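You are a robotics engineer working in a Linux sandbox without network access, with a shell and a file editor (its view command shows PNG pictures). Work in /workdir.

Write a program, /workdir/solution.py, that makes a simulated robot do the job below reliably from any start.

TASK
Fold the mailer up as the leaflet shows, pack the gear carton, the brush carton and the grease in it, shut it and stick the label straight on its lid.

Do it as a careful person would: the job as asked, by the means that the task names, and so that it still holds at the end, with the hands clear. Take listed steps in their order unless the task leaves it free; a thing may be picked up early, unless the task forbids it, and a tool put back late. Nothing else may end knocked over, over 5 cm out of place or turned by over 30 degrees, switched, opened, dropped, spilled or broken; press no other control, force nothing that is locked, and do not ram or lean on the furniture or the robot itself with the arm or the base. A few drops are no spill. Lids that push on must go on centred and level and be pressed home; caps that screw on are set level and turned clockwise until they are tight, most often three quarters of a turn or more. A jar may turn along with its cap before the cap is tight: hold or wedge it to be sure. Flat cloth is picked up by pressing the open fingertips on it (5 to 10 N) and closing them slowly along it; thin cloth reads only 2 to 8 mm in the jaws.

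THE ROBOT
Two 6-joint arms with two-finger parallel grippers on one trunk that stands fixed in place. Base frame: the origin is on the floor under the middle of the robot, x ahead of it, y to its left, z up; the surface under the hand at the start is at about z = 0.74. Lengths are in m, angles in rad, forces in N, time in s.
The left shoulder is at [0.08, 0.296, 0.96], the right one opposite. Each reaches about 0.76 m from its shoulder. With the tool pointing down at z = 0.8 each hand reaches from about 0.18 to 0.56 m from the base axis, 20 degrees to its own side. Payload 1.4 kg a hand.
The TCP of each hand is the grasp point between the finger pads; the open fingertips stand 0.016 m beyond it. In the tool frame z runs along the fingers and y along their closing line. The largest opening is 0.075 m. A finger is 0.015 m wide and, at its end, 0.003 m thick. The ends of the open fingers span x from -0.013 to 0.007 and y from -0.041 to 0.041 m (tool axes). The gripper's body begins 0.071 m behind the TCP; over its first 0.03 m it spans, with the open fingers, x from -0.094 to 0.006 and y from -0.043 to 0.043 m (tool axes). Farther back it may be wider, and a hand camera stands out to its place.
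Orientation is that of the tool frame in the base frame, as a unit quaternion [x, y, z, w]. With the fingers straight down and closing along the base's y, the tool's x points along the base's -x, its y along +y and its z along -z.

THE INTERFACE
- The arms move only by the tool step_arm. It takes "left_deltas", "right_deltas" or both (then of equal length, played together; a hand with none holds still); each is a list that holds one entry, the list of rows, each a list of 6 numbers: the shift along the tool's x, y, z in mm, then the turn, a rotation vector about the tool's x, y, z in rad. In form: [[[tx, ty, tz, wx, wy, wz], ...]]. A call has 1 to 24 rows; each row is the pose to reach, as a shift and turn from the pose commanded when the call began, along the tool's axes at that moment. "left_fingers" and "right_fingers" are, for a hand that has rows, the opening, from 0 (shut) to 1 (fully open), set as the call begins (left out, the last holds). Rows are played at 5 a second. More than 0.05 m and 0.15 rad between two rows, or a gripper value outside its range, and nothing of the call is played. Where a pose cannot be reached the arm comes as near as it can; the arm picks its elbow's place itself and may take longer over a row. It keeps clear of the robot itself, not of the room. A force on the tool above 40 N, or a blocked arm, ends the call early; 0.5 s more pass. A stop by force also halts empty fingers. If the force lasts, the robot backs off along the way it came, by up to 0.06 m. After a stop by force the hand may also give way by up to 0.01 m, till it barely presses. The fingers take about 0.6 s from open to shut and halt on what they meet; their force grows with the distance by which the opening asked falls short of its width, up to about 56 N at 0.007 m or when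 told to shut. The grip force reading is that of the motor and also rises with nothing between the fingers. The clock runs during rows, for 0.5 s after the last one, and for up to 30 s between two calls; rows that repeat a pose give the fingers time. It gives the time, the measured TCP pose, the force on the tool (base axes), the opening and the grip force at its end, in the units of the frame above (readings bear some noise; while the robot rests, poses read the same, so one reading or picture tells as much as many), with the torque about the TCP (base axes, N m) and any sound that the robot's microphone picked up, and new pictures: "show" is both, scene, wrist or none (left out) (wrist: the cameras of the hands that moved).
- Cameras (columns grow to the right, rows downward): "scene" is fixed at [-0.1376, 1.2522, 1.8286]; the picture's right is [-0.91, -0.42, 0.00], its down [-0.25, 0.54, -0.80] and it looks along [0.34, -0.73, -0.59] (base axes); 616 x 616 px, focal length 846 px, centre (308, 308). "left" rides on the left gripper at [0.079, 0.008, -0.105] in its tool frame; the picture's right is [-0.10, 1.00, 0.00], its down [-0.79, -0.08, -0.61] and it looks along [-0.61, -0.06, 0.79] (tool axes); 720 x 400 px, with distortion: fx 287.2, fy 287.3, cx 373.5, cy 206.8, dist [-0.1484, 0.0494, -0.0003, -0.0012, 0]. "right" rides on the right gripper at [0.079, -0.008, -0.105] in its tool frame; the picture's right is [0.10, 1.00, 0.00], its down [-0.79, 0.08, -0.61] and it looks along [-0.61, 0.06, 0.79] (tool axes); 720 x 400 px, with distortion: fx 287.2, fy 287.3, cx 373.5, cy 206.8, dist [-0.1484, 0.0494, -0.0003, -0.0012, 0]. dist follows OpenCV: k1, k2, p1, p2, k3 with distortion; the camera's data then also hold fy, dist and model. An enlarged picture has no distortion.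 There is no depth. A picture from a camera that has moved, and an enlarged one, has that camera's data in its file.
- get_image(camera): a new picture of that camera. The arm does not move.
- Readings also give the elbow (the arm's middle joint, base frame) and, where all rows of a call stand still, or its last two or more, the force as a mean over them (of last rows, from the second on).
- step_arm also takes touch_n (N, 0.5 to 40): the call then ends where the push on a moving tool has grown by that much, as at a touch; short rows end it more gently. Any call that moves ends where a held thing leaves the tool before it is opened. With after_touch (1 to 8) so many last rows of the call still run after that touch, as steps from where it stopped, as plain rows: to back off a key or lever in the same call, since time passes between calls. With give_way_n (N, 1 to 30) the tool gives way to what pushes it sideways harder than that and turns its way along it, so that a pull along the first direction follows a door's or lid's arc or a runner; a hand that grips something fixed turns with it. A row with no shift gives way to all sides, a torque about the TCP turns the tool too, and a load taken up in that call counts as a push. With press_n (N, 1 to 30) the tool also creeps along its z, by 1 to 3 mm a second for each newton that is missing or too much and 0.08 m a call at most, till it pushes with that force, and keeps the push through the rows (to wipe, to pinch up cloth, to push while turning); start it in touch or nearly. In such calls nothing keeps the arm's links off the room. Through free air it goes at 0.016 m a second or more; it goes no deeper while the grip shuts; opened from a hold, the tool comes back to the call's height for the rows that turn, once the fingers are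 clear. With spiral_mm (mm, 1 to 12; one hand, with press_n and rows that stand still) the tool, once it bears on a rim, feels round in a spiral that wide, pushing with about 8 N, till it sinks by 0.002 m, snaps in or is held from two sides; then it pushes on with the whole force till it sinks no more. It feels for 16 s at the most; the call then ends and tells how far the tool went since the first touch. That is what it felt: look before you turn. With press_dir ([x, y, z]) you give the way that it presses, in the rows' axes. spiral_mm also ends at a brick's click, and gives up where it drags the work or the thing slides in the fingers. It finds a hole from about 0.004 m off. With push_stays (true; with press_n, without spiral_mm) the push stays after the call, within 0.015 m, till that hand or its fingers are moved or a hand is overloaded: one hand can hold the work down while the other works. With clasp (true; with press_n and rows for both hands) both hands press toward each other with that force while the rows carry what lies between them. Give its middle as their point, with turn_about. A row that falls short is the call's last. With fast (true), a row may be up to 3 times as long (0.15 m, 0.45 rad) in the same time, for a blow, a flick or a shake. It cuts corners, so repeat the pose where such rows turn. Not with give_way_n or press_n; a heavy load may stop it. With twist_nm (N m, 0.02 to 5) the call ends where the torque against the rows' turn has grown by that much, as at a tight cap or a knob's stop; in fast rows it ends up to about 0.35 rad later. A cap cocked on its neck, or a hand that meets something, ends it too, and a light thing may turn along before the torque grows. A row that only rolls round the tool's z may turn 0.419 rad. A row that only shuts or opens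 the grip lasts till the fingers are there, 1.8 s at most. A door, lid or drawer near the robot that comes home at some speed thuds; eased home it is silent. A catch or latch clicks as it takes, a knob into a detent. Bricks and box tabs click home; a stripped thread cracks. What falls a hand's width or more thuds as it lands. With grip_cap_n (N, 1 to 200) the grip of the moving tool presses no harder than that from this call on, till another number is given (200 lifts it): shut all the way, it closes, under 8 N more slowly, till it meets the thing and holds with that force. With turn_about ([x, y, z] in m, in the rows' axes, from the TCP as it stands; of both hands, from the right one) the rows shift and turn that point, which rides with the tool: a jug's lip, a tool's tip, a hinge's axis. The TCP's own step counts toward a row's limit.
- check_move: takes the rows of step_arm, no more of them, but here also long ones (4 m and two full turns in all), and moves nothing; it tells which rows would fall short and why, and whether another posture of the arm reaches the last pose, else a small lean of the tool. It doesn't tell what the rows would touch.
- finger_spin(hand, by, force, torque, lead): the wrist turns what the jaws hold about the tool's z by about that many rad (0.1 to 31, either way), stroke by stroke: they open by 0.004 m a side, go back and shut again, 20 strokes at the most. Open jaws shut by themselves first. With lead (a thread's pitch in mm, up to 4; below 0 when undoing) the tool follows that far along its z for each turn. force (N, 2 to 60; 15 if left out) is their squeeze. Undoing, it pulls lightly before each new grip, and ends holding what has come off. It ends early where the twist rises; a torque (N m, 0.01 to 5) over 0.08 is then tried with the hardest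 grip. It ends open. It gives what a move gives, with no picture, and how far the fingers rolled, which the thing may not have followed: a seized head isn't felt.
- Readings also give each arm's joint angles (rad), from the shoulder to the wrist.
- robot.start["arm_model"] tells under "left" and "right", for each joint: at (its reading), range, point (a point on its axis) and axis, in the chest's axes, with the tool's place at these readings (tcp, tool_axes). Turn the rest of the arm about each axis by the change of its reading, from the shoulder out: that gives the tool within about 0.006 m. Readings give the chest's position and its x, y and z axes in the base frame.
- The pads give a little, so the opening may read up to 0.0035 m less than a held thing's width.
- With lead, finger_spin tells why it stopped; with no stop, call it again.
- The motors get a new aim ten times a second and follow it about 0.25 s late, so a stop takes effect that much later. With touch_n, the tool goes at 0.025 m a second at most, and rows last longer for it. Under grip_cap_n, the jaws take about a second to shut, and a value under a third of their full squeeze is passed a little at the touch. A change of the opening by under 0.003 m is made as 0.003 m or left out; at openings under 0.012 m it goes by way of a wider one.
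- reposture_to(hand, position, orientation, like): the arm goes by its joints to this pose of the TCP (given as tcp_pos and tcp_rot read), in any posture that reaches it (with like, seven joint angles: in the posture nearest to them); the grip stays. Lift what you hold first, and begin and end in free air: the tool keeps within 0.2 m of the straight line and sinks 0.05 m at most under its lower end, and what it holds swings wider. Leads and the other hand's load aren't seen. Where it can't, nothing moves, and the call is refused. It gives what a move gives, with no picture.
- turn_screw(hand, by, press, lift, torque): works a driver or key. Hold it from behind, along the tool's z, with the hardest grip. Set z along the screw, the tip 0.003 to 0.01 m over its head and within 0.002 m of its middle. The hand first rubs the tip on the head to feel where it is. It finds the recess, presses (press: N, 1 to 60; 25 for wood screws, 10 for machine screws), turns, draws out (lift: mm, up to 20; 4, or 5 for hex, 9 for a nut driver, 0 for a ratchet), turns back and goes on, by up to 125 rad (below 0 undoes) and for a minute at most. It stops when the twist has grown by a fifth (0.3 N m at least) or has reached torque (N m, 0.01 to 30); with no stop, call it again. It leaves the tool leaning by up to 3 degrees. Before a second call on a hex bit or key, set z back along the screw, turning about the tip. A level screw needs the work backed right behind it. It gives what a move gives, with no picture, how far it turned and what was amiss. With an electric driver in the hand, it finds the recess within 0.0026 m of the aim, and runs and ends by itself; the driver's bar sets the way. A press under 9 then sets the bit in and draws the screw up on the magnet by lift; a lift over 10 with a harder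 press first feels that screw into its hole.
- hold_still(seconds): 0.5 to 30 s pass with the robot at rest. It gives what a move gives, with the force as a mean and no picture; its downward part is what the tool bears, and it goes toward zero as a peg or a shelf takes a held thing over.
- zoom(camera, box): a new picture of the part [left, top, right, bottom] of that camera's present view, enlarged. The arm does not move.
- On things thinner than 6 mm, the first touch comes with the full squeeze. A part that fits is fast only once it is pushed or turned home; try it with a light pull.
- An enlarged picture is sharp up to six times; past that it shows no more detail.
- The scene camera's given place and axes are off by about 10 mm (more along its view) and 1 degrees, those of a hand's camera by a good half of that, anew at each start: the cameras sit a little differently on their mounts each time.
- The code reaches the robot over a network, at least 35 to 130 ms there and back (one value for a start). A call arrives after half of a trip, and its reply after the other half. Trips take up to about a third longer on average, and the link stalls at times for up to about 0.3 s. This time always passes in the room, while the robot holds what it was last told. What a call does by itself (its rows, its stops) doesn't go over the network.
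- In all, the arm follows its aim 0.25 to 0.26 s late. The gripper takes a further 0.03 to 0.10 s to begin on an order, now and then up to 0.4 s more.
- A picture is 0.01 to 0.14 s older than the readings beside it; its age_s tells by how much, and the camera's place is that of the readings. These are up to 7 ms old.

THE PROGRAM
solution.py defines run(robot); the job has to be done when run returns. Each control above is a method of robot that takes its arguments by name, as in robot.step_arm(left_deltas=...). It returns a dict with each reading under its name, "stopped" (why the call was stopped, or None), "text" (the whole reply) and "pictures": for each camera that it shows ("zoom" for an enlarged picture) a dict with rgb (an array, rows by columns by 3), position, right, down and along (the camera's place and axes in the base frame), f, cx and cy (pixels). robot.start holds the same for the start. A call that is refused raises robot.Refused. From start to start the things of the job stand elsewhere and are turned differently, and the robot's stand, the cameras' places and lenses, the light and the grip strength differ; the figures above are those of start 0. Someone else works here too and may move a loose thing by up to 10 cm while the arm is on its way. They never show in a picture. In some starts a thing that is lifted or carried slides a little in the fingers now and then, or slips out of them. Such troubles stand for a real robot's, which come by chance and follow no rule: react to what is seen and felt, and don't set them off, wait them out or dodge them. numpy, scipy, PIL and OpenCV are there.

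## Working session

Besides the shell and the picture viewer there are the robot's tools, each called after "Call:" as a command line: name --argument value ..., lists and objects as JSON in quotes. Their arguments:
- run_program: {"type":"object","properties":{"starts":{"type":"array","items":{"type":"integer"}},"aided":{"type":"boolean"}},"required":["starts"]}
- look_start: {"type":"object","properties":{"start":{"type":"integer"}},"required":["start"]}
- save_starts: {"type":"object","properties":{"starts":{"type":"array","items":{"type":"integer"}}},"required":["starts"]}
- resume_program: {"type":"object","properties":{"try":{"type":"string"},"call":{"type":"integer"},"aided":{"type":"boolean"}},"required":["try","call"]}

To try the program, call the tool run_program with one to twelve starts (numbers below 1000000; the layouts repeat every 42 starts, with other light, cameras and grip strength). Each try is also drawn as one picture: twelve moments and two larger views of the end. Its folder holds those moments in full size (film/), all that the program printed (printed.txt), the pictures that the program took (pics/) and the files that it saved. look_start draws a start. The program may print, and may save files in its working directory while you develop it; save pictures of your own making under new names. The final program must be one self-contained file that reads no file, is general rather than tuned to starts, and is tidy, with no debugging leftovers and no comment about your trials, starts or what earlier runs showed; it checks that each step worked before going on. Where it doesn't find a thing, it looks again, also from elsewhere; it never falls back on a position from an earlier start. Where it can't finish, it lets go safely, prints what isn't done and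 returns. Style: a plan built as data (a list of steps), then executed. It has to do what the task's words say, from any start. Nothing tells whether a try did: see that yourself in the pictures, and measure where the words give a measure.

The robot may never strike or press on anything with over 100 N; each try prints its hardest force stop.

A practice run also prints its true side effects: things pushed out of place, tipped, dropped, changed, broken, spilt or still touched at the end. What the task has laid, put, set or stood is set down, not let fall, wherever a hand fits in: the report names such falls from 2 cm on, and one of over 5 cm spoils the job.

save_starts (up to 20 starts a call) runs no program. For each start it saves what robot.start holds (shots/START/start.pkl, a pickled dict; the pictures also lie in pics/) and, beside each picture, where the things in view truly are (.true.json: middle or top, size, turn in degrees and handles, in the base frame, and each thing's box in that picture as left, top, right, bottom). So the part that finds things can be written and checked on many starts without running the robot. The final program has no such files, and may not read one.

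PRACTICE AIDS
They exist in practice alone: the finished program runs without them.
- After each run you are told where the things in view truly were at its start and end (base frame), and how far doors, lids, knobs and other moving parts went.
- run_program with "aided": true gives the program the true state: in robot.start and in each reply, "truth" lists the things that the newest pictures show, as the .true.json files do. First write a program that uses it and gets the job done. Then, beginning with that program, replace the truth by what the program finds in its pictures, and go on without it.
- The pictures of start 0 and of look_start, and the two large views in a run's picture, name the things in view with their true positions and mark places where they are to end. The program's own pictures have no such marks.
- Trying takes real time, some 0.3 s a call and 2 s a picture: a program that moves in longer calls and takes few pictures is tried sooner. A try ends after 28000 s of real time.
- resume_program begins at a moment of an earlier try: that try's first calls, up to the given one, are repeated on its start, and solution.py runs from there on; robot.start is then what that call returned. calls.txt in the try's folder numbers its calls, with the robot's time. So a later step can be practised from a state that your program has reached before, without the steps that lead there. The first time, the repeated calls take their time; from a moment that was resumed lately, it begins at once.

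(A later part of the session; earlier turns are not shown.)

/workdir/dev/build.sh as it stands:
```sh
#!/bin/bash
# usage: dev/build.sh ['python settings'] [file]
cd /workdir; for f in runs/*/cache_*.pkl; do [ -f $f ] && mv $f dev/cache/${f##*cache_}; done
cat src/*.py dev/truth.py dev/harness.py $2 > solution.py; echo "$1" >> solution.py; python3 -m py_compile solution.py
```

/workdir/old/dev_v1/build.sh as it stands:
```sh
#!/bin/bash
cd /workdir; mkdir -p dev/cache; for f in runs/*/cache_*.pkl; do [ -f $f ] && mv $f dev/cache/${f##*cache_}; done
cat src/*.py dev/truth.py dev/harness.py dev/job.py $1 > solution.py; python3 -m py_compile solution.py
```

```bash
cd /workdir; sleep 100; for n in 15 29 0 21; do echo "== $n"; tail -n 3 /tmp/dry_$n.out; grep -E '^!!!!|^## end|Stopped|Setback' /tmp/dry/$n/log.txt; done; cat dev/harness.py
```

```text
== 15
## end call 570 t 1125 pics 133 cpu 66 real 69
== 29
## end call 587 t 1100 pics 140 cpu 194 real 195
== 0
== 21
## end call 548 t 1071 pics 128 cpu 61 real 62

import sys,types,time,io,traceback,hashlib
SINGLES=['FLOOR_PIN','FLAP_PIN','WALL_PINCH','TUCK_PINCH','BACKSTOP','CLASP','NO_PUSH','NO_LOAD']
def _singles(): return {**{n:globals()[n] for n in SINGLES},'B0':BRIDGES[0],'B1':BRIDGES[1]}
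class Pk(pickle.Pickler):
    def persistent_id(s,o):
        if isinstance(o,Spy): return 'spy'
        if isinstance(o,(type,types.FunctionType)) and globals().get(o.__name__) is o: return 'g:'+o.__name__
        for n,v in s.singles.items():
            if v is o: return n
class Upk(pickle.Unpickler):
    def persistent_load(s,k): return globals().get('SPY') if k=='spy' else globals()[k[2:]] if k[:2]=='g:' else _singles()[k]
def dump(o,path):
    with open(path,'wb') as f: p=Pk(f); p.singles=_singles(); p.dump(o)
def load(path): return Upk(open(path,'rb')).load()
def say(*a):
    with open('log.txt','a') as f: print(*a,file=f)
def short(k): return ''.join(w[0] for w in k.split()) if ' ' in k else k
def fmt(v,d=0): return '['+' '.join(f'{x:.{d}f}' for x in v)+']'
class Spy:
    def __init__(s,robot,n=0):
        s._r=robot; s.n=n; s.start=robot.start; s.Refused=robot.Refused; s.truth={}; s.pics=0; s.seen(robot.start)
    def seen(s,r):
        s.now={t['name']:t for t in r.get('truth',[])}; s.truth.update(s.now); s.t=r.get('t',getattr(s,'t',0))
    def __getattr__(s,name):
        def call(**kw):
            if time.time()-T0>REAL_LIMIT: raise KeyboardInterrupt
            r=getattr(s._r,name)(**kw); s.n+=1; s.seen(r); s.pics+=name in('zoom','get_image')
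            if r.get('stopped'): say('   !!',s.n,r['stopped'][:90])
            for line in r['text'].split('\n'):
                if 'sound' in line or 'heard' in line or 'click' in line or 'thud' in line or 'reach' in line: say('   >>',s.n,line[:120])
            return r
        return call
    def angles(s): return {NAMES[k]:t['now'] for k,t in s.truth.items() if k in NAMES}
def tbox(job,th=None):
    th=SPY.truth if th is None else th
    if 'mailer' not in th: return None
    keep={n:t for n,t in SPY.now.items() if n=='mailer' or NAMES.get(n) in('front','back','left outer','right outer')}
    T=true_box(keep) if len(keep)>=3 and 'mailer' in keep else flat_pose(*th['mailer']['centre'][:2],th['mailer']['yaw']*DEG,0.7414)
    T=getattr(job,'gauge',np.eye(4))@T; T[2,3]=BENCH+CARD/2; return T
def pos(T): return fmt([T[0,3]*1e3,T[1,3]*1e3,wrap(heading(T)+np.pi/2)/DEG])
def off(A,B): D=inverse(A)@B; return fmt(np.r_[D[:2,3]*1e3,heading(D)/DEG],1)
def wrap_method(cls,name,before=None,after=None):
    old=getattr(cls,name)
    def new(s,*a,**k):
        if before: before(s,*a,**k)
        r=old(s,*a,**k)
        if after: after(s,r,*a,**k)
        return r
    setattr(cls,name,new)
_rs=Arm.resync
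def rs(a):
    if hasattr(a,'q_aim') and sys._getframe(1).f_code.co_name=='fly': say('   desync',a.name,fmt((a.q-a.q_aim)*1e3))
    _rs(a)
Arm.resync=rs
def tag_view(rig,view,*a,**k): view.call=SPY.n; view.truth=dict(SPY.now)
wrap_method(Rig,'look',after=tag_view); wrap_method(Rig,'zoom',after=tag_view)
EXPECT={}
def angle_text(a,ref=None):
    return ' '.join(f'{short(k)}={v:.0f}' for k,v in a.items() if abs(v-EXPECT.get(k,0))>1.5)
def log_verify(job,name,move,tip,push):
    if 'DRY' in globals(): return
    a=job.rig.arms[name]; B=job.room.box; t=''
    if SPY.now:
        now={NAMES[k]:v['now'] for k,v in SPY.now.items() if k in NAMES}; t=angle_text(now); EXPECT.update({k:v for k,v in now.items() if abs(v-EXPECT.get(k,0))>1.5})
        if 'mailer' in SPY.now: t+=' box'+off(B,tbox(job))+(f" tilt {SPY.now['mailer'].get('tilt')}" if SPY.now['mailer'].get('tilt') else '')
    say('     .',SPY.n,name[0].upper(),fmt(apply(inverse(B),a.tip[:3,3])*1e3+[0,0,1.4]),'m'+fmt(B[:3,:3].T@(a.aim-a.tip)[:3,3]*1e3),'F'+fmt(B[:3,:3].T@a.force),f'w{a.width*1e3:.1f}',t)
wrap_method(Job,'verify',before=log_verify)
def record(job,kind,views,**more):
    if 'DRY' in globals(): return
    rec=dict(kind=kind,n=SPY.n,views=[dict(call=v.call,camera=v.camera,frame=v.frame,truth=v.truth) for v in views],box=job.room.box,angles=dict(job.room.angles),
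        balls={h:job.pilot.bulk(h)[0] for h in HANDS},tips={h:a.tip for h,a in job.rig.arms.items()},widths={h:a.width for h,a in job.rig.arms.items()},
        tbox=tbox(job),tangles=SPY.angles(),gauge=getattr(job,'gauge',None),holders=job.holders,phase=PHASE[0],items={k:v.frame for k,v in job.room.items.items()},label=job.room.label,**more)
    with open('records.pkl','ab') as f: pickle.dump(rec,f)
PHASE=['']
_measure=Job.measure
class FakeFit:
    def unseen(s,c): return []
def measure(job,sightings,creases=()):
    if 'DRY' in globals(): return FakeFit()
    views=[s.view for s in sightings]
    record(job,'measure',views,creases=list(creases),locked=set(job.locked),vballs=[s.balls for s in sightings],doubts=[s.doubt for s in sightings]); before=job.room.box
    t0=time.process_time(); fit=_measure(job,sightings,creases); text=f'{time.process_time()-t0:.1f}s '
    text+=f'sc {fit.score:.0f} ag {fit.agreement:.2f} '+''.join(f'?{short(k)} ' for k in fit.unseen(creases)) if fit else 'UNSOUND '
    if SPY.truth:
        ta=SPY.angles(); text+='err'+off(tbox(job),job.room.box)+' '+' '.join(f'{short(k)}={v:.0f}({ta[k]:.0f})' for k,v in job.room.angles.items() if k in ta and (abs(v-ta[k])>4 or k in creases))
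    else: text+=' '.join(f'{short(k)}={v:.0f}' for k,v in job.room.angles.items() if k in creases)
    say('   measure',[v.call for v in views],pos(job.room.box),'moved'+off(before,job.room.box),text)
    return fit
Job.measure=measure
def log_locate(job,r,item):
    t=SPY.truth.get(item); say('   located',item,item in job.packed,t and hasattr(job,'gauge') and fmt(apply(inverse(tbox(job)),apply(job.gauge,t['centre']))*1e3),t and t.get('tilt'))
wrap_method(Job,'locate',after=log_locate)
_sol=Stick.seen_on_lid
def sol(job):
    r=_sol(job); say('   on lid',None if r is None else off(np.eye(4),r),SPY.n); return r
Stick.seen_on_lid=staticmethod(sol)
def describe(grip): return f"{grip.cast.worker[0].upper()}{grip.cast.side:+d} {type(grip.hold).__name__ if grip.hold else '-'}"
def log_route(f,r):
    say(f'   route {time.process_time()-f.t0:.1f}s from',pos(f.job.room.box))
    for ph,st in list(zip(f.plan,f.stops))[:ROUTE_LINES[0]]: say('       ',ph.title[:30].ljust(30),describe(st.grip),pos(st.box),f'{st.rehearsal.margins(f.job.room,st.box[None])[0]*1e3:.0f}',[describe(l.grip)+f' {len(l.boxes)}' for l in st.legs] or '')
    ROUTE_LINES[0]=3
ROUTE_LINES=[20]
wrap_method(Foreman,'route',before=lambda f:setattr(f,'t0',time.process_time()),after=log_route)
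def checkpoint(f):
    title=f.plan[0].title
    if title!=PHASE[0]:
        PHASE[0]=title; say(f'## {title} | call {SPY.n} t {SPY.t:.0f} pics {SPY.pics} cpu {time.process_time():.0f} real {time.time()-T0:.0f}')
        if STOP_AT and title.startswith(STOP_AT): raise KeyboardInterrupt
        if 'DRY' not in globals() and SAVE:
            for st in f.stops:
                for r in [st.rehearsal]+[l.rehearsal for l in st.legs]: r.fields={}
            rp=f.job.rig.reply; f.job.rig.reply=None; dump((f.job,f.stops,len(f.plan),SPY.n,SPY.truth),f'ck_{SPY.n}.pkl'); f.job.rig.reply=rp
wrap_method(Foreman,'arrive',before=checkpoint)
wrap_method(Job,'take',before=lambda j,g:g!=j.grip and g.hold and say('  take',describe(g),SPY.n))
wrap_method(Job,'carry',before=lambda j,l:say('  carry to',pos(l.boxes[-1]),SPY.n))
wrap_method(Job,'set_aside',before=lambda j,n,*a:say('  set aside',n,SPY.n),after=lambda j,r,n,*a:say('  put at',pos(j.room.items[n].frame)))
wrap_method(Job,'feel',after=lambda j,r,*a:say('   felt',fmt(r[:3,3]*1e3,1),SPY.n))
_jf=Arm.joints_for
def jf(s,tip,near):
    q,m=_jf(s,tip,near)
    if m<0.03: say('   reach',s.name,round(m,3),fmt(q,2),'near',fmt(near,2),'ideal',fmt(s.linkage.joints(tip[None])[0],2),'err',fmt(s.errors[:6],2))
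    return q,m
Arm.joints_for=jf
wrap_method(Job,'let_go',before=lambda j:say('  let go',SPY.n))
def log_notice(j,r,name,view):
    t=view.truth.get(name); T=j.room.label@pose([0,0.04,0]) if name=='label' and r else j.room.items[name].frame if r else None
    say('   notice',name,view.call,r and pos(T),off(j.gauge@flat_pose(*t['centre'][:2],t['yaw']*DEG),T) if r and t and hasattr(j,'gauge') else '')
wrap_method(Job,'notice',after=log_notice)
for c_ in(Fold,Pack,Stick): wrap_method(c_,'perform',before=lambda s,j,g,a:say('  do',getattr(getattr(s,'script',None),'__name__',getattr(s,'item','label')),getattr(s,'fixed','') or '',describe(g),'try',a,SPY.n))
_print=print
def print(*a,**k):
    if 'file' in k: return _print(*a,**k)
    say('!!!!',*a); _print(str(a[0])[:120]); SETBACKS[0]-=1
    if SETBACKS[0]<=0: raise KeyboardInterrupt
_get_ready=get_ready
def get_ready(job):
    if RESUME: return
    key=hashlib.md5(np.array(SPY.start['pictures']['scene']['position']).tobytes()).hexdigest()[:8]+'.pkl' if CACHE else ''
    if CACHE and os.path.exists('/workdir/dev/cache/'+key):
        old=load('/workdir/dev/cache/'+key)
        for h,a in job.rig.arms.items(): a.mount=old.rig.arms[h].mount; a.set_errors(old.rig.arms[h].errors); a.resync()
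        job.survey.__dict__.update({**old.survey.__dict__,'arms':job.rig.arms}); job.room.__dict__.update({**old.room.__dict__,'arms':job.rig.arms})
        job.pilot.ceiling=BENCH+0.06
        for h in HANDS: job.park(h)
        job.pilot.ceiling=BENCH; job.look('scene')
    else:
        _get_ready(job)
        if CACHE: rp=job.rig.reply; job.rig.reply=None; dump(job,'cache_'+key); job.rig.reply=rp
    if SPY.truth: job.gauge=job.room.box@inverse(true_box(SPY.truth)); say('gauge',off(true_box(SPY.truth),job.room.box))
    r=job.room; say('edge',round(r.edge,3),'leaflet',pos(r.leaflet.frame),r.leaflet.size.round(2),'pinch',label_pinch_for(r))
_run=run; _Job=Job; _Foreman=Foreman; RESUME=None; STOP_AT=None; SAVE=True; CK=None
def find_ck(st):
    import glob
    for f in sorted(glob.glob('/workdir/runs/*/ck_*.pkl'),reverse=True):
        n=f.split('ck_')[1][:-4]; c=os.path.dirname(f)+'/calls.txt'
        t=[float(l.split()[1]) for l in open(c) if l.split()[0]==n] if os.path.exists(c) else []
        if t and abs(t[0]-st['t'])<0.11:
            r=load(f); job=r[0]; say('resumed',f)
            for s in('left','right'):
                if s+' outer' in job.locked: job.locked|={s+' front ear',s+' back ear'}; job.room.angles={**job.room.angles,s+' front ear':90,s+' back ear':90}
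            return r
    raise Exception('no checkpoint at t=%s'%st['t'])
def run(robot):
    global SPY,T0,RESUME
    SPY=Spy(robot); T0=time.time()
    if robot.start['t']>0:
        job,stops,count,SPY.n,truth=RESUME=find_ck(robot.start); SPY.truth={**truth,**SPY.truth}; job.rig.reply=robot.start
        for a in job.rig.arms.values(): a.set_errors(a.errors); a.unsure=False
        job.packing_cast=getattr(job,'packing_cast',None)
        for r in [r for st in stops for r in [st.rehearsal]+[l.rehearsal for l in st.legs]]: r.shots=[s if len(s)==5 else (s[0],{n:NO_PUSH for n in s[0]})+tuple(s[1:]) for s in r.shots]
        for h,a in job.rig.arms.items(): assert np.abs(a.read[:3,3]-robot.start[h+'_tcp_pos']).max()<0.002 or 'text' in robot.start,'wrong call'
        _Job.__new__=staticmethod(lambda cls,*a:job); _Job.__init__=lambda s,r:None
        def init(s,job,plan): s.job,s.plan,s.stops=job,list(plan)[-count:],(stops if KEEP_ROUTE else [])
        _Foreman.__init__=init
    try: _run(SPY)
    except KeyboardInterrupt: pass
    except Exception: say(traceback.format_exc()); raise
    finally: say(f'## end call {SPY.n} t {SPY.t:.0f} pics {SPY.pics} cpu {time.process_time():.0f} real {time.time()-T0:.0f}')
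KEEP_ROUTE=True; CACHE=False; REAL_LIMIT=1e9; SETBACKS=[99]tail: cannot open '/tmp/dry_21.out' for reading: No such file or directory
```

```bash
cd /workdir; cp -r src old/src_v7; dev/build.sh "CACHE=False; SETBACKS=[6]; REAL_LIMIT=4000"; (sleep 120; for n in $(seq 0 41); do nice -n 19 python3 dev/dry.py $n > /tmp/dry_$n.out 2>&1; done) > /dev/null 2>&1 &
```

```text
(no output)
```

Call:
run_program --starts '[15,29,21,20,7,26,1,10,23,30,36,41]' --aided true

```text
start 15: the program ran to its end; ended at 1552 s after 739 calls; force stops 1, the hardest at 40 N; side effects: none; picture: runs/088_start15/film.png
truly, at the start (base frame, m): mailer middle [0.431, 0.07, 0.741], turned 68.0 degrees; gear carton middle [0.336, 0.324, 0.75], turned -180.0 degrees; mailer inside top [0.427, 0.071, 0.743], turned 68.0 degrees; brush carton middle [0.474, 0.325, 0.749], turned 172.0 degrees; grease middle [0.427, 0.422, 0.75], turned 9.0 degrees; label middle [0.284, -0.208, 0.815], turned -90.0 degrees; label feeder middle [0.327, -0.208, 0.777], turned -90.0 degrees; mailer right lid wing middle [0.31, 0.229, 0.741], turned to 0.0 degrees (shut 90.0, open 0.0); mailer right back ear middle [0.395, 0.208, 0.741], turned to 0.0 degrees (shut 90.0, open 0.0); mailer tuck flap middle [0.199, 0.162, 0.741], turned to -0.0 degrees (shut 90.0, open 0.0); mailer lid middle [0.273, 0.133, 0.741], turned to -0.0 degrees (shut 90.0, open 0.0); mailer back wall middle [0.351, 0.102, 0.741], turned to -0.0 degrees (shut 90.0, open 0.0); mailer right wall top middle [0.488, 0.214, 0.741], turned to 0.0 degrees (shut 90.0, open 0.0); mailer right inner wall middle [0.5, 0.243, 0.741], turned to 0.0 degrees (shut 90.0, open 0.0); mailer right outer wall middle [0.476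, 0.184, 0.741], turned to -0.0 degrees (shut 90.0, open 0.0); mailer left inner wall middle [0.362, -0.103, 0.741], turned to 0.0 degrees (shut 90.0, open 0.0)
truly, at the end (base frame, m): mailer middle [0.428, 0.001, 0.741], turned -48.0 degrees; label middle [0.346, -0.208, 0.815], turned -102.0 degrees; label feeder middle [0.328, -0.208, 0.777], turned -90.0 degrees
truly, parts that move: mailer right lid wing turns from 90 (shut) to 0 (open) degrees: 0 at the start, 0 to 153.6 on the way, 89 at the end; mailer right back ear turns from 90 (shut) to 0 (open) degrees: 0 at the start, -30.3 to 154.1 on the way, 89.5 at the end; mailer tuck flap turns from 90 (shut) to 0 (open) degrees: -0 at the start, -1.9 to 132.2 on the way, 88.1 at the end; mailer lid turns from 90 (shut) to 0 (open) degrees: -0 at the start, -0 to 91.5 on the way, 91.4 at the end; mailer back wall turns from 90 (shut) to 0 (open) degrees: -0 at the start, -0.7 to 149.2 on the way, 90.9 at the end; mailer right wall top turns from 90 (shut) to 0 (open) degrees: 0 at the start, -0.3 to 99.5 on the way, 80.9 at the end; mailer right inner wall turns from 90 (shut) to 0 (open) degrees: 0 at the start, 0 to 110.1 on the way, 98.3 at the end; mailer right outer wall turns from 90 (shut) to 0 (open) degrees: -0 at the start, -0.1 to 90.4 on the way, 89.6 at the end
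Setback at 'stick the label on': the label is still on the feeder
Setback at 'stick the label on': the label is still on the feeder
Setback at 'stick the label on': the label is still on the feeder
Setback at 'stick the label on': stopped in row 2 (right hand): the force on the tool passed its limit at 40 N (the read
Stopped because stopped in row 2 (right hand): the force on the tool passed its limit at 40 N (the readings are from aft

start 29: the program ran to its end; ended at 1511 s after 694 calls; force stops 0; side effects: none; picture: runs/088_start29/film.png
truly, at the start (base frame, m): mailer middle [0.312, -0.153, 0.741], turned -110.0 degrees; gear carton middle [0.504, 0.088, 0.75], turned -8.0 degrees; mailer inside top [0.316, -0.155, 0.743], turned -110.0 degrees; brush carton middle [0.234, 0.101, 0.749], turned 6.0 degrees; grease middle [0.366, 0.245, 0.75], turned -27.0 degrees; label middle [0.252, -0.446, 0.815], turned -121.0 degrees; mailer left front ear middle [0.272, -0.017, 0.741], turned to -0.0 degrees (shut 90.0, open 0.0); mailer left inner wall middle [0.375, 0.022, 0.741], turned to 0.0 degrees (shut 90.0, open 0.0); mailer left wall top middle [0.364, -0.008, 0.741], turned to 0.0 degrees (shut 90.0, open 0.0); mailer right outer wall middle [0.271, -0.269, 0.741], turned to -0.0 degrees (shut 90.0, open 0.0); mailer left outer wall middle [0.354, -0.038, 0.741], turned to -0.0 degrees (shut 90.0, open 0.0); mailer right back ear middle [0.353, -0.29, 0.741], turned to 0.0 degrees (shut 90.0, open 0.0); mailer right wall top middle [0.26, -0.299, 0.741], turned to 0.0 degrees (shut 90.0, open 0.0); mailer right inner wall middle [0.25, -0.329, 0.741], turned to 0.0 degrees (shut 90.0, open 0.0); mailer back wall middle [0.393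, -0.182, 0.741], turned to -0.0 degrees (shut 90.0, open 0.0); mailer right front ear middle [0.194, -0.233, 0.741], turned to -0.0 degrees (shut 90.0, open 0.0)
truly, at the end (base frame, m): mailer middle [0.404, -0.117, 0.741], turned -66.0 degrees; label middle [0.403, -0.14, 0.798], turned -66.0 degrees; label feeder middle [0.288, -0.468, 0.777], turned -121.0 degrees
truly, parts that move: mailer left front ear turns from 90 (shut) to 0 (open) degrees: -0 at the start, -11.5 to 161.1 on the way, 89.5 at the end; mailer left inner wall turns from 90 (shut) to 0 (open) degrees: 0 at the start, 0 to 110 on the way, 98 at the end; mailer left wall top turns from 90 (shut) to 0 (open) degrees: 0 at the start, -0.3 to 98.6 on the way, 81.3 at the end; mailer right outer wall turns from 90 (shut) to 0 (open) degrees: -0 at the start, -0 to 90.4 on the way, 89.6 at the end; mailer left outer wall turns from 90 (shut) to 0 (open) degrees: -0 at the start, -0.1 to 90.4 on the way, 89.6 at the end; mailer right back ear turns from 90 (shut) to 0 (open) degrees: 0 at the start, -30.6 to 155.7 on the way, 89.5 at the end; mailer right wall top turns from 90 (shut) to 0 (open) degrees: 0 at the start, 0 to 99.4 on the way, 80.9 at the end; mailer right inner wall turns from 90 (shut) to 0 (open) degrees: 0 at the start, 0 to 108.4 on the way, 98.3 at the end

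start 21: the program ran to its end; ended at 1460 s after 671 calls; force stops 0; side effects: none; picture: runs/088_start21/film.png
truly, at the start (base frame, m): mailer middle [0.376, 0.033, 0.741], turned -114.0 degrees; gear carton middle [0.458, 0.336, 0.75], turned -122.0 degrees; mailer inside top [0.38, 0.032, 0.743], turned -114.0 degrees; brush carton middle [0.582, 0.14, 0.749], turned 133.0 degrees; grease middle [0.283, 0.296, 0.75], turned -133.0 degrees; label middle [0.364, -0.411, 0.815], turned -112.0 degrees; mailer right outer wall middle [0.326, -0.078, 0.741], turned to -0.0 degrees (shut 90.0, open 0.0); mailer right wall top middle [0.312, -0.108, 0.741], turned to 0.0 degrees (shut 90.0, open 0.0); mailer right inner wall middle [0.299, -0.137, 0.741], turned to 0.0 degrees (shut 90.0, open 0.0); mailer right front ear middle [0.252, -0.037, 0.741], turned to -0.0 degrees (shut 90.0, open 0.0); mailer right back ear middle [0.405, -0.106, 0.741], turned to 0.0 degrees (shut 90.0, open 0.0); mailer front wall middle [0.299, 0.068, 0.741], turned to 0.0 degrees (shut 90.0, open 0.0); mailer back wall middle [0.454, -0.002, 0.741], turned to -0.0 degrees (shut 90.0, open 0.0); mailer right lid wing middle [0.489, -0.131, 0.741], turned to 0.0 degrees (shut 90.0, open 0.0); mailer left front ear middle [0.347, 0.173, 0.741], turned to -0.0 degrees (shut 90.0, open 0.0); mailer lid middle [0.531, -0.037, 0.741], turned to -0.0 degrees (shut 90.0, open 0.0)
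truly, at the end (base frame, m): mailer middle [0.394, -0.129, 0.741], turned -71.0 degrees; label middle [0.401, -0.15, 0.799], turned -72.0 degrees; label feeder middle [0.404, -0.427, 0.777], turned -112.0 degrees; mailer right front ear middle [0.392, -0.225, 0.769], turned to 89.5 degrees (shut 90.0, open 0.0); mailer right wall top middle [0.422, -0.215, 0.8], turned to 81.1 degrees (shut 90.0, open 0.0); mailer right outer wall middle [0.423, -0.218, 0.771], turned to 89.6 degrees (shut 90.0, open 0.0); mailer right inner wall middle [0.421, -0.211, 0.772], turned to 98.1 degrees (shut 90.0, open 0.0); mailer right lid wing middle [0.42, -0.207, 0.776], turned to 89.0 degrees (shut 90.0, open 0.0)
truly, parts that move: mailer right outer wall turns from 90 (shut) to 0 (open) degrees: -0 at the start, -0 to 90.4 on the way, 89.6 at the end; mailer right wall top turns from 90 (shut) to 0 (open) degrees: 0 at the start, 0 to 99.5 on the way, 81.1 at the end; mailer right inner wall turns from 90 (shut) to 0 (open) degrees: 0 at the start, 0 to 107.3 on the way, 98.1 at the end; mailer right front ear turns from 90 (shut) to 0 (open) degrees: -0 at the start, -16.7 to 163 on the way, 89.5 at the end; mailer right back ear turns from 90 (shut) to 0 (open) degrees: 0 at the start, -31.2 to 154.7 on the way, 89.5 at the end; mailer front wall turns from 90 (shut) to 0 (open) degrees: 0 at the start, 0 to 142.4 on the way, 89.5 at the end; mailer back wall turns from 90 (shut) to 0 (open) degrees: -0 at the start, -0.1 to 149.5 on the way, 91 at the end; mailer right lid wing turns from 90 (shut) to 0 (open) degrees: 0 at the start, 0 to 155.3 on the way, 89 at the end

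start 20: the program ran to its end; ended at 1550 s after 720 calls; force stops 0; side effects: sp box back is still touched; picture: runs/088_start20/film.png
truly, at the start (base frame, m): mailer middle [0.27, -0.018, 0.741], turned -114.0 degrees; gear carton middle [0.234, 0.213, 0.75], turned 106.0 degrees; mailer inside top [0.273, -0.02, 0.743], turned -114.0 degrees; brush carton middle [0.448, 0.149, 0.749], turned 31.0 degrees; grease middle [0.288, 0.322, 0.75], turned 68.0 degrees; label middle [0.36, -0.353, 0.815], turned -60.0 degrees; mailer left inner wall middle [0.345, 0.152, 0.741], turned to 0.0 degrees (shut 90.0, open 0.0); mailer left wall top middle [0.332, 0.123, 0.741], turned to 0.0 degrees (shut 90.0, open 0.0); mailer left outer wall middle [0.319, 0.094, 0.741], turned to -0.0 degrees (shut 90.0, open 0.0); mailer left front ear middle [0.239, 0.121, 0.741], turned to -0.0 degrees (shut 90.0, open 0.0); mailer back wall middle [0.348, -0.053, 0.741], turned to -0.0 degrees (shut 90.0, open 0.0); mailer right outer wall middle [0.22, -0.13, 0.741], turned to -0.0 degrees (shut 90.0, open 0.0); mailer front wall middle [0.192, 0.016, 0.741], turned to 0.0 degrees (shut 90.0, open 0.0); mailer right back ear middle [0.3, -0.157, 0.741], turned to 0.0 degrees (shut 90.0, open 0.0); mailer left back ear middle [0.393, 0.053, 0.741], turned to 0.0 degrees (shut 90.0, open 0.0); mailer right wall top middle [0.207, -0.16, 0.741], turned to 0.0 degrees (shut 90.0, open 0.0)
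truly, at the end (base frame, m): mailer middle [0.345, 0.02, 0.741], turned -94.0 degrees; label middle [0.36, -0.353, 0.815], turned -60.0 degrees; mailer back wall middle [0.401, 0.016, 0.771], turned to 90.9 degrees (shut 90.0, open 0.0); mailer lid middle [0.346, 0.02, 0.797], turned to 91.5 degrees (shut 90.0, open 0.0); mailer left wall top middle [0.351, 0.11, 0.8], turned to 80.3 degrees (shut 90.0, open 0.0); mailer tuck flap middle [0.291, 0.023, 0.769], turned to 88.1 degrees (shut 90.0, open 0.0); mailer front wall middle [0.288, 0.024, 0.77], turned to 89.5 degrees (shut 90.0, open 0.0); mailer left lid wing middle [0.351, 0.102, 0.776], turned to 89.0 degrees (shut 90.0, open 0.0); mailer left inner wall middle [0.351, 0.106, 0.772], turned to 98.9 degrees (shut 90.0, open 0.0); mailer left front ear middle [0.319, 0.112, 0.769], turned to 89.5 degrees (shut 90.0, open 0.0); mailer left outer wall middle [0.351, 0.113, 0.771], turned to 89.6 degrees (shut 90.0, open 0.0); mailer right back ear middle [0.37, -0.072, 0.769], turned to 89.5 degrees (shut 90.0, open 0.0); mailer right lid wing middle [0.34, -0.062, 0.776], turned to 89.0 degrees (shut 90.0, open 0.0); mailer right inner wall middle [0.339, -0.066, 0.772], turned to 97.8 degrees (shut 90.0, open 0.0); mailer right wall top middle [0.339, -0.07, 0.8], turned to 81.5 degrees (shut 90.0, open 0.0); mailer right outer wall middle [0.339, -0.073, 0.771], turned to 89.6 degrees (shut 90.0, open 0.0)
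truly, parts that move: mailer left inner wall turns from 90 (shut) to 0 (open) degrees: 0 at the start, 0 to 110.3 on the way, 98.9 at the end; mailer left wall top turns from 90 (shut) to 0 (open) degrees: 0 at the start, 0 to 98.7 on the way, 80.3 at the end; mailer left outer wall turns from 90 (shut) to 0 (open) degrees: -0 at the start, -0 to 90.5 on the way, 89.6 at the end; mailer left front ear turns from 90 (shut) to 0 (open) degrees: -0 at the start, -8.4 to 163.2 on the way, 89.5 at the end; mailer back wall turns from 90 (shut) to 0 (open) degrees: -0 at the start, -0.2 to 148.9 on the way, 90.9 at the end; mailer right outer wall turns from 90 (shut) to 0 (open) degrees: -0 at the start, -0.1 to 90.4 on the way, 89.6 at the end; mailer front wall turns from 90 (shut) to 0 (open) degrees: 0 at the start, 0 to 138.9 on the way, 89.5 at the end; mailer right back ear turns from 90 (shut) to 0 (open) degrees: 0 at the start, -29.1 to 153.1 on the way, 89.5 at the end
Setback at 'lift the front wall': the left hand has no proper grip
Setback at 'tuck the flap in': the left hand slid off
Setback at 'tuck the flap in': the left hand slid off
Setback at 'tuck the flap in': the left hand slid off
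Setback at 'tuck the flap in': the left hand slid off
Stopped because the left hand slid off. Not done: tuck the flap in, press the lid home, stick the label on.

start 7: the program ran to its end; ended at 1372 s after 667 calls; force stops 0; side effects: none; picture: runs/088_start7/film.png
truly, at the start (base frame, m): mailer middle [0.417, -0.139, 0.741], turned 10.0 degrees; gear carton middle [0.451, 0.277, 0.75], turned 14.0 degrees; mailer inside top [0.416, -0.135, 0.743], turned 10.0 degrees; brush carton middle [0.356, 0.226, 0.749], turned -83.0 degrees; grease middle [0.575, 0.113, 0.75], turned 45.0 degrees; label middle [0.307, -0.408, 0.815], turned -113.0 degrees; mailer left outer wall middle [0.297, -0.161, 0.741], turned to -0.0 degrees (shut 90.0, open 0.0); mailer left wall top middle [0.265, -0.167, 0.741], turned to 0.0 degrees (shut 90.0, open 0.0); mailer left inner wall middle [0.233, -0.172, 0.741], turned to 0.0 degrees (shut 90.0, open 0.0); mailer left back ear middle [0.289, -0.077, 0.741], turned to 0.0 degrees (shut 90.0, open 0.0); mailer left front ear middle [0.319, -0.242, 0.741], turned to -0.0 degrees (shut 90.0, open 0.0); mailer back wall middle [0.402, -0.055, 0.741], turned to -0.0 degrees (shut 90.0, open 0.0); mailer front wall middle [0.432, -0.223, 0.741], turned to 0.0 degrees (shut 90.0, open 0.0); mailer left lid wing middle [0.285, 0.01, 0.741], turned to 0.0 degrees (shut 90.0, open 0.0); mailer lid middle [0.387, 0.028, 0.741], turned to -0.0 degrees (shut 90.0, open 0.0); label feeder middle [0.346, -0.424, 0.777], turned -113.0 degrees
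truly, at the end (base frame, m): mailer middle [0.415, -0.063, 0.741], turned -60.0 degrees; label middle [0.423, -0.086, 0.799], turned -60.0 degrees; label feeder middle [0.346, -0.424, 0.777], turned -113.0 degrees
truly, parts that move: mailer left outer wall turns from 90 (shut) to 0 (open) degrees: -0 at the start, -0.1 to 90.5 on the way, 89.6 at the end; mailer left wall top turns from 90 (shut) to 0 (open) degrees: 0 at the start, -0.3 to 98.5 on the way, 80.5 at the end; mailer left inner wall turns from 90 (shut) to 0 (open) degrees: 0 at the start, -0.1 to 107.2 on the way, 98.7 at the end; mailer left back ear turns from 90 (shut) to 0 (open) degrees: 0 at the start, -29.4 to 160 on the way, 89.5 at the end; mailer left front ear turns from 90 (shut) to 0 (open) degrees: -0 at the start, -14.1 to 160.9 on the way, 89.5 at the end; mailer back wall turns from 90 (shut) to 0 (open) degrees: -0 at the start, -0.1 to 149 on the way, 91 at the end; mailer front wall turns from 90 (shut) to 0 (open) degrees: 0 at the start, 0 to 141.6 on the way, 89.4 at the end; mailer left lid wing turns from 90 (shut) to 0 (open) degrees: 0 at the start, 0 to 155.3 on the way, 89 at the end

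start 26: the program ran to its end; ended at 1411 s after 673 calls; force stops 0; side effects: none; picture: runs/088_start26/film.png
truly, at the start (base frame, m): mailer middle [0.418, 0.045, 0.741], turned -93.0 degrees; gear carton middle [0.624, 0.252, 0.75], turned 67.0 degrees; mailer inside top [0.422, 0.045, 0.743], turned -93.0 degrees; brush carton middle [0.715, 0.164, 0.749], turned 35.0 degrees; grease middle [0.48, 0.373, 0.75], turned -124.0 degrees; label middle [0.507, -0.376, 0.815], turned -80.0 degrees; mailer left front ear middle [0.341, 0.164, 0.741], turned to -0.0 degrees (shut 90.0, open 0.0); mailer left outer wall middle [0.425, 0.168, 0.741], turned to -0.0 degrees (shut 90.0, open 0.0); mailer left wall top middle [0.427, 0.2, 0.741], turned to 0.0 degrees (shut 90.0, open 0.0); mailer left inner wall middle [0.429, 0.232, 0.741], turned to 0.0 degrees (shut 90.0, open 0.0); mailer front wall middle [0.333, 0.05, 0.741], turned to -0.0 degrees (shut 90.0, open 0.0); mailer right front ear middle [0.328, -0.065, 0.741], turned to -0.0 degrees (shut 90.0, open 0.0); mailer left back ear middle [0.509, 0.155, 0.741], turned to 0.0 degrees (shut 90.0, open 0.0); mailer right outer wall middle [0.412, -0.077, 0.741], turned to -0.0 degrees (shut 90.0, open 0.0); mailer right wall top middle [0.41, -0.109, 0.741], turned to 0.0 degrees (shut 90.0, open 0.0); mailer right inner wall middle [0.408, -0.141, 0.741], turned to 0.0 degrees (shut 90.0, open 0.0)
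truly, at the end (base frame, m): mailer middle [0.458, -0.025, 0.741], turned -63.0 degrees; label middle [0.464, -0.042, 0.799], turned -63.0 degrees; label feeder middle [0.55, -0.369, 0.777], turned -80.0 degrees
truly, parts that move: mailer left front ear turns from 90 (shut) to 0 (open) degrees: -0 at the start, -13.8 to 162.6 on the way, 89.5 at the end; mailer left outer wall turns from 90 (shut) to 0 (open) degrees: -0 at the start, -0 to 90.5 on the way, 89.6 at the end; mailer left wall top turns from 90 (shut) to 0 (open) degrees: 0 at the start, -0.3 to 98.8 on the way, 80.8 at the end; mailer left inner wall turns from 90 (shut) to 0 (open) degrees: 0 at the start, 0 to 105.1 on the way, 98.4 at the end; mailer front wall turns from 90 (shut) to 0 (open) degrees: -0 at the start, -0 to 141.4 on the way, 89.3 at the end; mailer right front ear turns from 90 (shut) to 0 (open) degrees: -0 at the start, -13.8 to 161.8 on the way, 89.5 at the end; mailer left back ear turns from 90 (shut) to 0 (open) degrees: 0 at the start, -29.5 to 157.2 on the way, 89.5 at the end; mailer right outer wall turns from 90 (shut) to 0 (open) degrees: -0 at the start, -0 to 90.4 on the way, 89.6 at the end

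start 1: the program ran to its end; ended at 1411 s after 675 calls; force stops 0; side effects: none; picture: runs/088_start1/film.png
truly, at the start (base frame, m): mailer middle [0.366, -0.053, 0.741], turned -121.0 degrees; gear carton middle [0.502, 0.267, 0.75], turned 29.0 degrees; mailer inside top [0.37, -0.055, 0.743], turned -121.0 degrees; brush carton middle [0.294, 0.13, 0.749], turned -148.0 degrees; grease middle [0.346, 0.217, 0.75], turned -118.0 degrees; label middle [0.562, -0.386, 0.815], turned -77.0 degrees; mailer left front ear middle [0.353, 0.089, 0.741], turned to -0.0 degrees (shut 90.0, open 0.0); mailer left inner wall middle [0.462, 0.108, 0.741], turned to 0.0 degrees (shut 90.0, open 0.0); mailer left wall top middle [0.445, 0.08, 0.741], turned to 0.0 degrees (shut 90.0, open 0.0); mailer left outer wall middle [0.429, 0.053, 0.741], turned to -0.0 degrees (shut 90.0, open 0.0); mailer right outer wall middle [0.304, -0.158, 0.741], turned to -0.0 degrees (shut 90.0, open 0.0); mailer right front ear middle [0.235, -0.108, 0.741], turned to -0.0 degrees (shut 90.0, open 0.0); mailer right wall top middle [0.287, -0.186, 0.741], turned to 0.0 degrees (shut 90.0, open 0.0); mailer front wall middle [0.293, -0.009, 0.741], turned to 0.0 degrees (shut 90.0, open 0.0); mailer right back ear middle [0.38, -0.194, 0.741], turned to 0.0 degrees (shut 90.0, open 0.0); mailer right inner wall middle [0.271, -0.213, 0.741], turned to 0.0 degrees (shut 90.0, open 0.0)
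truly, at the end (base frame, m): mailer middle [0.405, -0.134, 0.741], turned -70.0 degrees; label middle [0.409, -0.152, 0.799], turned -69.0 degrees
truly, parts that move: mailer left front ear turns from 90 (shut) to 0 (open) degrees: -0 at the start, -12.6 to 158.9 on the way, 89.6 at the end; mailer left inner wall turns from 90 (shut) to 0 (open) degrees: 0 at the start, 0 to 111.1 on the way, 98 at the end; mailer left wall top turns from 90 (shut) to 0 (open) degrees: 0 at the start, -0.3 to 98.6 on the way, 81.2 at the end; mailer left outer wall turns from 90 (shut) to 0 (open) degrees: -0 at the start, -0 to 90.5 on the way, 89.6 at the end; mailer right outer wall turns from 90 (shut) to 0 (open) degrees: -0 at the start, -0 to 90.4 on the way, 89.6 at the end; mailer right front ear turns from 90 (shut) to 0 (open) degrees: -0 at the start, -12.6 to 161 on the way, 89.5 at the end; mailer right wall top turns from 90 (shut) to 0 (open) degrees: 0 at the start, -0.1 to 99 on the way, 81.5 at the end; mailer front wall turns from 90 (shut) to 0 (open) degrees: 0 at the start, 0 to 140.9 on the way, 89.4 at the end
Setback at 'roll and lock the left wall': the left hand fell short of its path

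start 10: the program ran to its end; ended at 1348 s after 654 calls; force stops 0; side effects: none; picture: runs/088_start10/film.png
truly, at the start (base frame, m): mailer middle [0.421, 0.023, 0.741], turned -83.0 degrees; gear carton middle [0.543, 0.34, 0.75], turned 31.0 degrees; mailer inside top [0.425, 0.023, 0.743], turned -83.0 degrees; brush carton middle [0.395, 0.428, 0.749], turned 164.0 degrees; grease middle [0.582, 0.444, 0.75], turned -130.0 degrees; label middle [0.605, -0.299, 0.815], turned -108.0 degrees; mailer front wall middle [0.337, 0.012, 0.741], turned to 0.0 degrees (shut 90.0, open 0.0); mailer right front ear middle [0.352, -0.102, 0.741], turned to -0.0 degrees (shut 90.0, open 0.0); mailer left front ear middle [0.323, 0.126, 0.741], turned to -0.0 degrees (shut 90.0, open 0.0); mailer right outer wall middle [0.437, -0.099, 0.741], turned to -0.0 degrees (shut 90.0, open 0.0); mailer right wall top middle [0.441, -0.131, 0.741], turned to 0.0 degrees (shut 90.0, open 0.0); mailer right inner wall middle [0.445, -0.162, 0.741], turned to 0.0 degrees (shut 90.0, open 0.0); mailer left outer wall middle [0.406, 0.144, 0.741], turned to -0.0 degrees (shut 90.0, open 0.0); mailer left wall top middle [0.401, 0.176, 0.741], turned to 0.0 degrees (shut 90.0, open 0.0); mailer back wall middle [0.506, 0.034, 0.741], turned to -0.0 degrees (shut 90.0, open 0.0); mailer right back ear middle [0.519, -0.081, 0.741], turned to 0.0 degrees (shut 90.0, open 0.0)
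truly, at the end (base frame, m): mailer middle [0.412, -0.098, 0.741], turned -70.0 degrees; label middle [0.412, -0.12, 0.799], turned -71.0 degrees
truly, parts that move: mailer front wall turns from 90 (shut) to 0 (open) degrees: 0 at the start, 0 to 142.2 on the way, 89.4 at the end; mailer right front ear turns from 90 (shut) to 0 (open) degrees: -0 at the start, -16.2 to 161.6 on the way, 89.5 at the end; mailer left front ear turns from 90 (shut) to 0 (open) degrees: -0 at the start, -16.2 to 160.5 on the way, 89.5 at the end; mailer right outer wall turns from 90 (shut) to 0 (open) degrees: -0 at the start, -0.2 to 90.5 on the way, 89.6 at the end; mailer right wall top turns from 90 (shut) to 0 (open) degrees: 0 at the start, -0.3 to 98.8 on the way, 81.7 at the end; mailer right inner wall turns from 90 (shut) to 0 (open) degrees: 0 at the start, 0 to 99.8 on the way, 97.5 at the end; mailer left outer wall turns from 90 (shut) to 0 (open) degrees: -0 at the start, -0 to 90.5 on the way, 89.6 at the end; mailer left wall top turns from 90 (shut) to 0 (open) degrees: 0 at the start, 0 to 98.3 on the way, 80.7 at the end

start 23: the program ran to its end; ended at 1563 s after 727 calls; force stops 0; side effects: none; picture: runs/088_start23/film.png
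truly, at the start (base frame, m): mailer middle [0.274, -0.091, 0.741], turned -120.0 degrees; gear carton middle [0.512, 0.034, 0.75], turned -52.0 degrees; mailer inside top [0.277, -0.093, 0.743], turned -120.0 degrees; brush carton middle [0.277, 0.166, 0.749], turned -5.0 degrees; grease middle [0.404, 0.214, 0.75], turned -5.0 degrees; label middle [0.334, -0.416, 0.815], turned -112.0 degrees; mailer back wall middle [0.348, -0.134, 0.741], turned to -0.0 degrees (shut 90.0, open 0.0); mailer lid middle [0.42, -0.176, 0.741], turned to -0.0 degrees (shut 90.0, open 0.0); mailer right back ear middle [0.289, -0.233, 0.741], turned to 0.0 degrees (shut 90.0, open 0.0); mailer right lid wing middle [0.369, -0.266, 0.741], turned to 0.0 degrees (shut 90.0, open 0.0); mailer left inner wall middle [0.367, 0.07, 0.741], turned to 0.0 degrees (shut 90.0, open 0.0); mailer left wall top middle [0.351, 0.043, 0.741], turned to 0.0 degrees (shut 90.0, open 0.0); mailer left front ear middle [0.258, 0.05, 0.741], turned to -0.0 degrees (shut 90.0, open 0.0); mailer left outer wall middle [0.335, 0.015, 0.741], turned to -0.0 degrees (shut 90.0, open 0.0); mailer right outer wall middle [0.212, -0.198, 0.741], turned to -0.0 degrees (shut 90.0, open 0.0); mailer tuck flap middle [0.49, -0.217, 0.741], turned to -0.0 degrees (shut 90.0, open 0.0)
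truly, at the end (base frame, m): mailer middle [0.395, -0.076, 0.741], turned -61.0 degrees; label middle [0.405, -0.095, 0.799], turned -62.0 degrees; label feeder middle [0.374, -0.432, 0.777], turned -112.0 degrees
truly, parts that move: mailer back wall turns from 90 (shut) to 0 (open) degrees: -0 at the start, -0.1 to 149.1 on the way, 91.1 at the end; mailer lid turns from 90 (shut) to 0 (open) degrees: -0 at the start, -0.2 to 91.3 on the way, 91.3 at the end; mailer right back ear turns from 90 (shut) to 0 (open) degrees: 0 at the start, -30.2 to 156.5 on the way, 89.5 at the end; mailer right lid wing turns from 90 (shut) to 0 (open) degrees: 0 at the start, -0.1 to 157.6 on the way, 89 at the end; mailer left inner wall turns from 90 (shut) to 0 (open) degrees: 0 at the start, 0 to 110.2 on the way, 98.3 at the end; mailer left wall top turns from 90 (shut) to 0 (open) degrees: 0 at the start, -0.3 to 98.7 on the way, 80.9 at the end; mailer left front ear turns from 90 (shut) to 0 (open) degrees: -0 at the start, -16.7 to 160.6 on the way, 89.5 at the end; mailer left outer wall turns from 90 (shut) to 0 (open) degrees: -0 at the start, -0 to 90.5 on the way, 89.6 at the end
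Setback at 'tuck the flap in': the card doesn't stay as it should

start 30: the program ran to its end; ended at 1349 s after 658 calls; force stops 0; side effects: none; picture: runs/088_start30/film.png
truly, at the start (base frame, m): mailer middle [0.397, 0.012, 0.741], turned -124.0 degrees; gear carton middle [0.632, 0.115, 0.75], turned -93.0 degrees; mailer inside top [0.4, 0.01, 0.743], turned -124.0 degrees; brush carton middle [0.588, 0.209, 0.749], turned 88.0 degrees; grease middle [0.322, 0.271, 0.75], turned -54.0 degrees; label middle [0.536, -0.451, 0.815], turned -107.0 degrees; mailer right wall top middle [0.31, -0.116, 0.741], turned to 0.0 degrees (shut 90.0, open 0.0); mailer right inner wall middle [0.292, -0.142, 0.741], turned to 0.0 degrees (shut 90.0, open 0.0); mailer right outer wall middle [0.328, -0.089, 0.741], turned to -0.0 degrees (shut 90.0, open 0.0); mailer front wall middle [0.326, 0.06, 0.741], turned to 0.0 degrees (shut 90.0, open 0.0); mailer left front ear middle [0.391, 0.155, 0.741], turned to -0.0 degrees (shut 90.0, open 0.0); mailer right front ear middle [0.263, -0.036, 0.741], turned to -0.0 degrees (shut 90.0, open 0.0); mailer right back ear middle [0.402, -0.13, 0.741], turned to 0.0 degrees (shut 90.0, open 0.0); mailer left outer wall middle [0.465, 0.114, 0.741], turned to -0.0 degrees (shut 90.0, open 0.0); mailer left wall top middle [0.483, 0.14, 0.741], turned to 0.0 degrees (shut 90.0, open 0.0); mailer right lid wing middle [0.48, -0.169, 0.741], turned to 0.0 degrees (shut 90.0, open 0.0)
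truly, at the end (base frame, m): mailer middle [0.394, -0.11, 0.741], turned -68.0 degrees; label middle [0.399, -0.133, 0.799], turned -68.0 degrees
truly, parts that move: mailer right wall top turns from 90 (shut) to 0 (open) degrees: 0 at the start, 0 to 99.3 on the way, 80.3 at the end; mailer right inner wall turns from 90 (shut) to 0 (open) degrees: 0 at the start, 0 to 110 on the way, 98.9 at the end; mailer right outer wall turns from 90 (shut) to 0 (open) degrees: -0 at the start, -0 to 90.5 on the way, 89.6 at the end; mailer front wall turns from 90 (shut) to 0 (open) degrees: 0 at the start, 0 to 140.5 on the way, 89.4 at the end; mailer left front ear turns from 90 (shut) to 0 (open) degrees: -0 at the start, -11.9 to 161.1 on the way, 89.5 at the end; mailer right front ear turns from 90 (shut) to 0 (open) degrees: -0 at the start, -11.9 to 163.2 on the way, 89.5 at the end; mailer right back ear turns from 90 (shut) to 0 (open) degrees: 0 at the start, -29.7 to 152.4 on the way, 89.5 at the end; mailer left outer wall turns from 90 (shut) to 0 (open) degrees: -0 at the start, -0 to 90.5 on the way, 89.6 at the end
Setback at 'tuck the flap in': the left hand slid off

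start 36: the program ran to its end; ended at 1662 s after 734 calls; force stops 0; side effects: none; picture: runs/088_start36/film.png
truly, at the start (base frame, m): mailer middle [0.317, 0.068, 0.741], turned -84.0 degrees; gear carton middle [0.556, 0.365, 0.75], turned -164.0 degrees; mailer inside top [0.321, 0.068, 0.743], turned -84.0 degrees; brush carton middle [0.388, 0.465, 0.749], turned -4.0 degrees; grease middle [0.429, 0.295, 0.75], turned 25.0 degrees; label middle [0.457, -0.144, 0.815], turned -113.0 degrees; mailer front wall middle [0.232, 0.058, 0.741], turned to 0.0 degrees (shut 90.0, open 0.0); mailer right front ear middle [0.245, -0.056, 0.741], turned to -0.0 degrees (shut 90.0, open 0.0); mailer right outer wall middle [0.33, -0.054, 0.741], turned to -0.0 degrees (shut 90.0, open 0.0); mailer right wall top middle [0.333, -0.086, 0.741], turned to 0.0 degrees (shut 90.0, open 0.0); mailer back wall middle [0.402, 0.077, 0.741], turned to -0.0 degrees (shut 90.0, open 0.0); mailer right back ear middle [0.413, -0.038, 0.741], turned to 0.0 degrees (shut 90.0, open 0.0); mailer right inner wall middle [0.337, -0.118, 0.741], turned to 0.0 degrees (shut 90.0, open 0.0); mailer left front ear middle [0.221, 0.173, 0.741], turned to -0.0 degrees (shut 90.0, open 0.0); mailer left outer wall middle [0.304, 0.189, 0.741], turned to -0.0 degrees (shut 90.0, open 0.0); mailer left inner wall middle [0.297, 0.253, 0.741], turned to 0.0 degrees (shut 90.0, open 0.0)
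truly, at the end (base frame, m): mailer middle [0.348, 0.064, 0.741], turned -81.0 degrees; gear carton middle [0.347, 0.022, 0.753], turned -172.0 degrees; mailer inside top [0.352, 0.065, 0.743], turned -81.0 degrees; brush carton middle [0.341, 0.067, 0.752], turned -171.0 degrees; grease middle [0.333, 0.118, 0.753], turned -171.0 degrees; label middle [0.457, -0.144, 0.815], turned -113.0 degrees
truly, parts that move: mailer front wall turns from 90 (shut) to 0 (open) degrees: 0 at the start, 0 to 139.6 on the way, 90.4 at the end; mailer right front ear turns from 90 (shut) to 0 (open) degrees: -0 at the start, -10 to 161.3 on the way, 89.5 at the end; mailer right outer wall turns from 90 (shut) to 0 (open) degrees: -0 at the start, -0.1 to 90.5 on the way, 89.6 at the end; mailer right wall top turns from 90 (shut) to 0 (open) degrees: 0 at the start, -0.3 to 98.9 on the way, 80.4 at the end; mailer back wall turns from 90 (shut) to 0 (open) degrees: -0 at the start, -0.2 to 149.5 on the way, 91.2 at the end; mailer right back ear turns from 90 (shut) to 0 (open) degrees: 0 at the start, -15.8 to 153 on the way, 89.5 at the end; mailer right inner wall turns from 90 (shut) to 0 (open) degrees: 0 at the start, 0 to 103.5 on the way, 98.8 at the end; mailer left front ear turns from 90 (shut) to 0 (open) degrees: -0 at the start, -10 to 162.8 on the way, 89.5 at the end
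Setback at 'lower the lid': the card doesn't stay as it should
Setback at 'lower the lid': the card doesn't stay as it should
Setback at 'lower the lid': the card doesn't stay as it should
Setback at 'lower the lid': the card doesn't stay as it should
Stopped because the card doesn't stay as it should. Not done: lower the lid, tuck the flap in, press the lid home, stick

start 41: the program ran to its end; ended at 1394 s after 653 calls; force stops 0; side effects: none; picture: runs/088_start41/film.png
truly, at the start (base frame, m): mailer middle [0.397, 0.023, 0.741], turned -95.0 degrees; gear carton middle [0.446, 0.314, 0.75], turned -104.0 degrees; mailer inside top [0.401, 0.022, 0.743], turned -95.0 degrees; brush carton middle [0.348, 0.311, 0.749], turned 49.0 degrees; grease middle [0.66, 0.24, 0.75], turned -56.0 degrees; label middle [0.436, -0.42, 0.815], turned -50.0 degrees; mailer left front ear middle [0.323, 0.144, 0.741], turned to -0.0 degrees (shut 90.0, open 0.0); mailer left inner wall middle [0.412, 0.209, 0.741], turned to 0.0 degrees (shut 90.0, open 0.0); mailer left wall top middle [0.41, 0.177, 0.741], turned to 0.0 degrees (shut 90.0, open 0.0); mailer left outer wall middle [0.407, 0.145, 0.741], turned to -0.0 degrees (shut 90.0, open 0.0); label feeder middle [0.469, -0.393, 0.777], turned -50.0 degrees; mailer left back ear middle [0.49, 0.13, 0.741], turned to 0.0 degrees (shut 90.0, open 0.0); mailer front wall middle [0.312, 0.03, 0.741], turned to 0.0 degrees (shut 90.0, open 0.0); mailer back wall middle [0.483, 0.016, 0.741], turned to -0.0 degrees (shut 90.0, open 0.0); mailer left lid wing middle [0.575, 0.112, 0.741], turned to 0.0 degrees (shut 90.0, open 0.0); mailer right inner wall middle [0.382, -0.163, 0.741],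 turned to 0.0 degrees (shut 90.0, open 0.0)
truly, at the end (base frame, m): mailer middle [0.397, -0.09, 0.741], turned -66.0 degrees; label middle [0.406, -0.108, 0.799], turned -66.0 degrees; label feeder middle [0.469, -0.393, 0.777], turned -50.0 degrees
truly, parts that move: mailer left front ear turns from 90 (shut) to 0 (open) degrees: -0 at the start, -15.9 to 161.5 on the way, 89.5 at the end; mailer left inner wall turns from 90 (shut) to 0 (open) degrees: 0 at the start, 0 to 110.7 on the way, 98.4 at the end; mailer left wall top turns from 90 (shut) to 0 (open) degrees: 0 at the start, -0.3 to 98.8 on the way, 80.8 at the end; mailer left outer wall turns from 90 (shut) to 0 (open) degrees: -0 at the start, -0.1 to 90.5 on the way, 89.6 at the end; mailer left back ear turns from 90 (shut) to 0 (open) degrees: 0 at the start, -30.1 to 157.4 on the way, 89.5 at the end; mailer front wall turns from 90 (shut) to 0 (open) degrees: 0 at the start, 0 to 142.1 on the way, 89.4 at the end; mailer back wall turns from 90 (shut) to 0 (open) degrees: -0 at the start, -0 to 149.2 on the way, 91 at the end; mailer left lid wing turns from 90 (shut) to 0 (open) degrees: 0 at the start, 0 to 151.5 on the way, 89 at the end
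```

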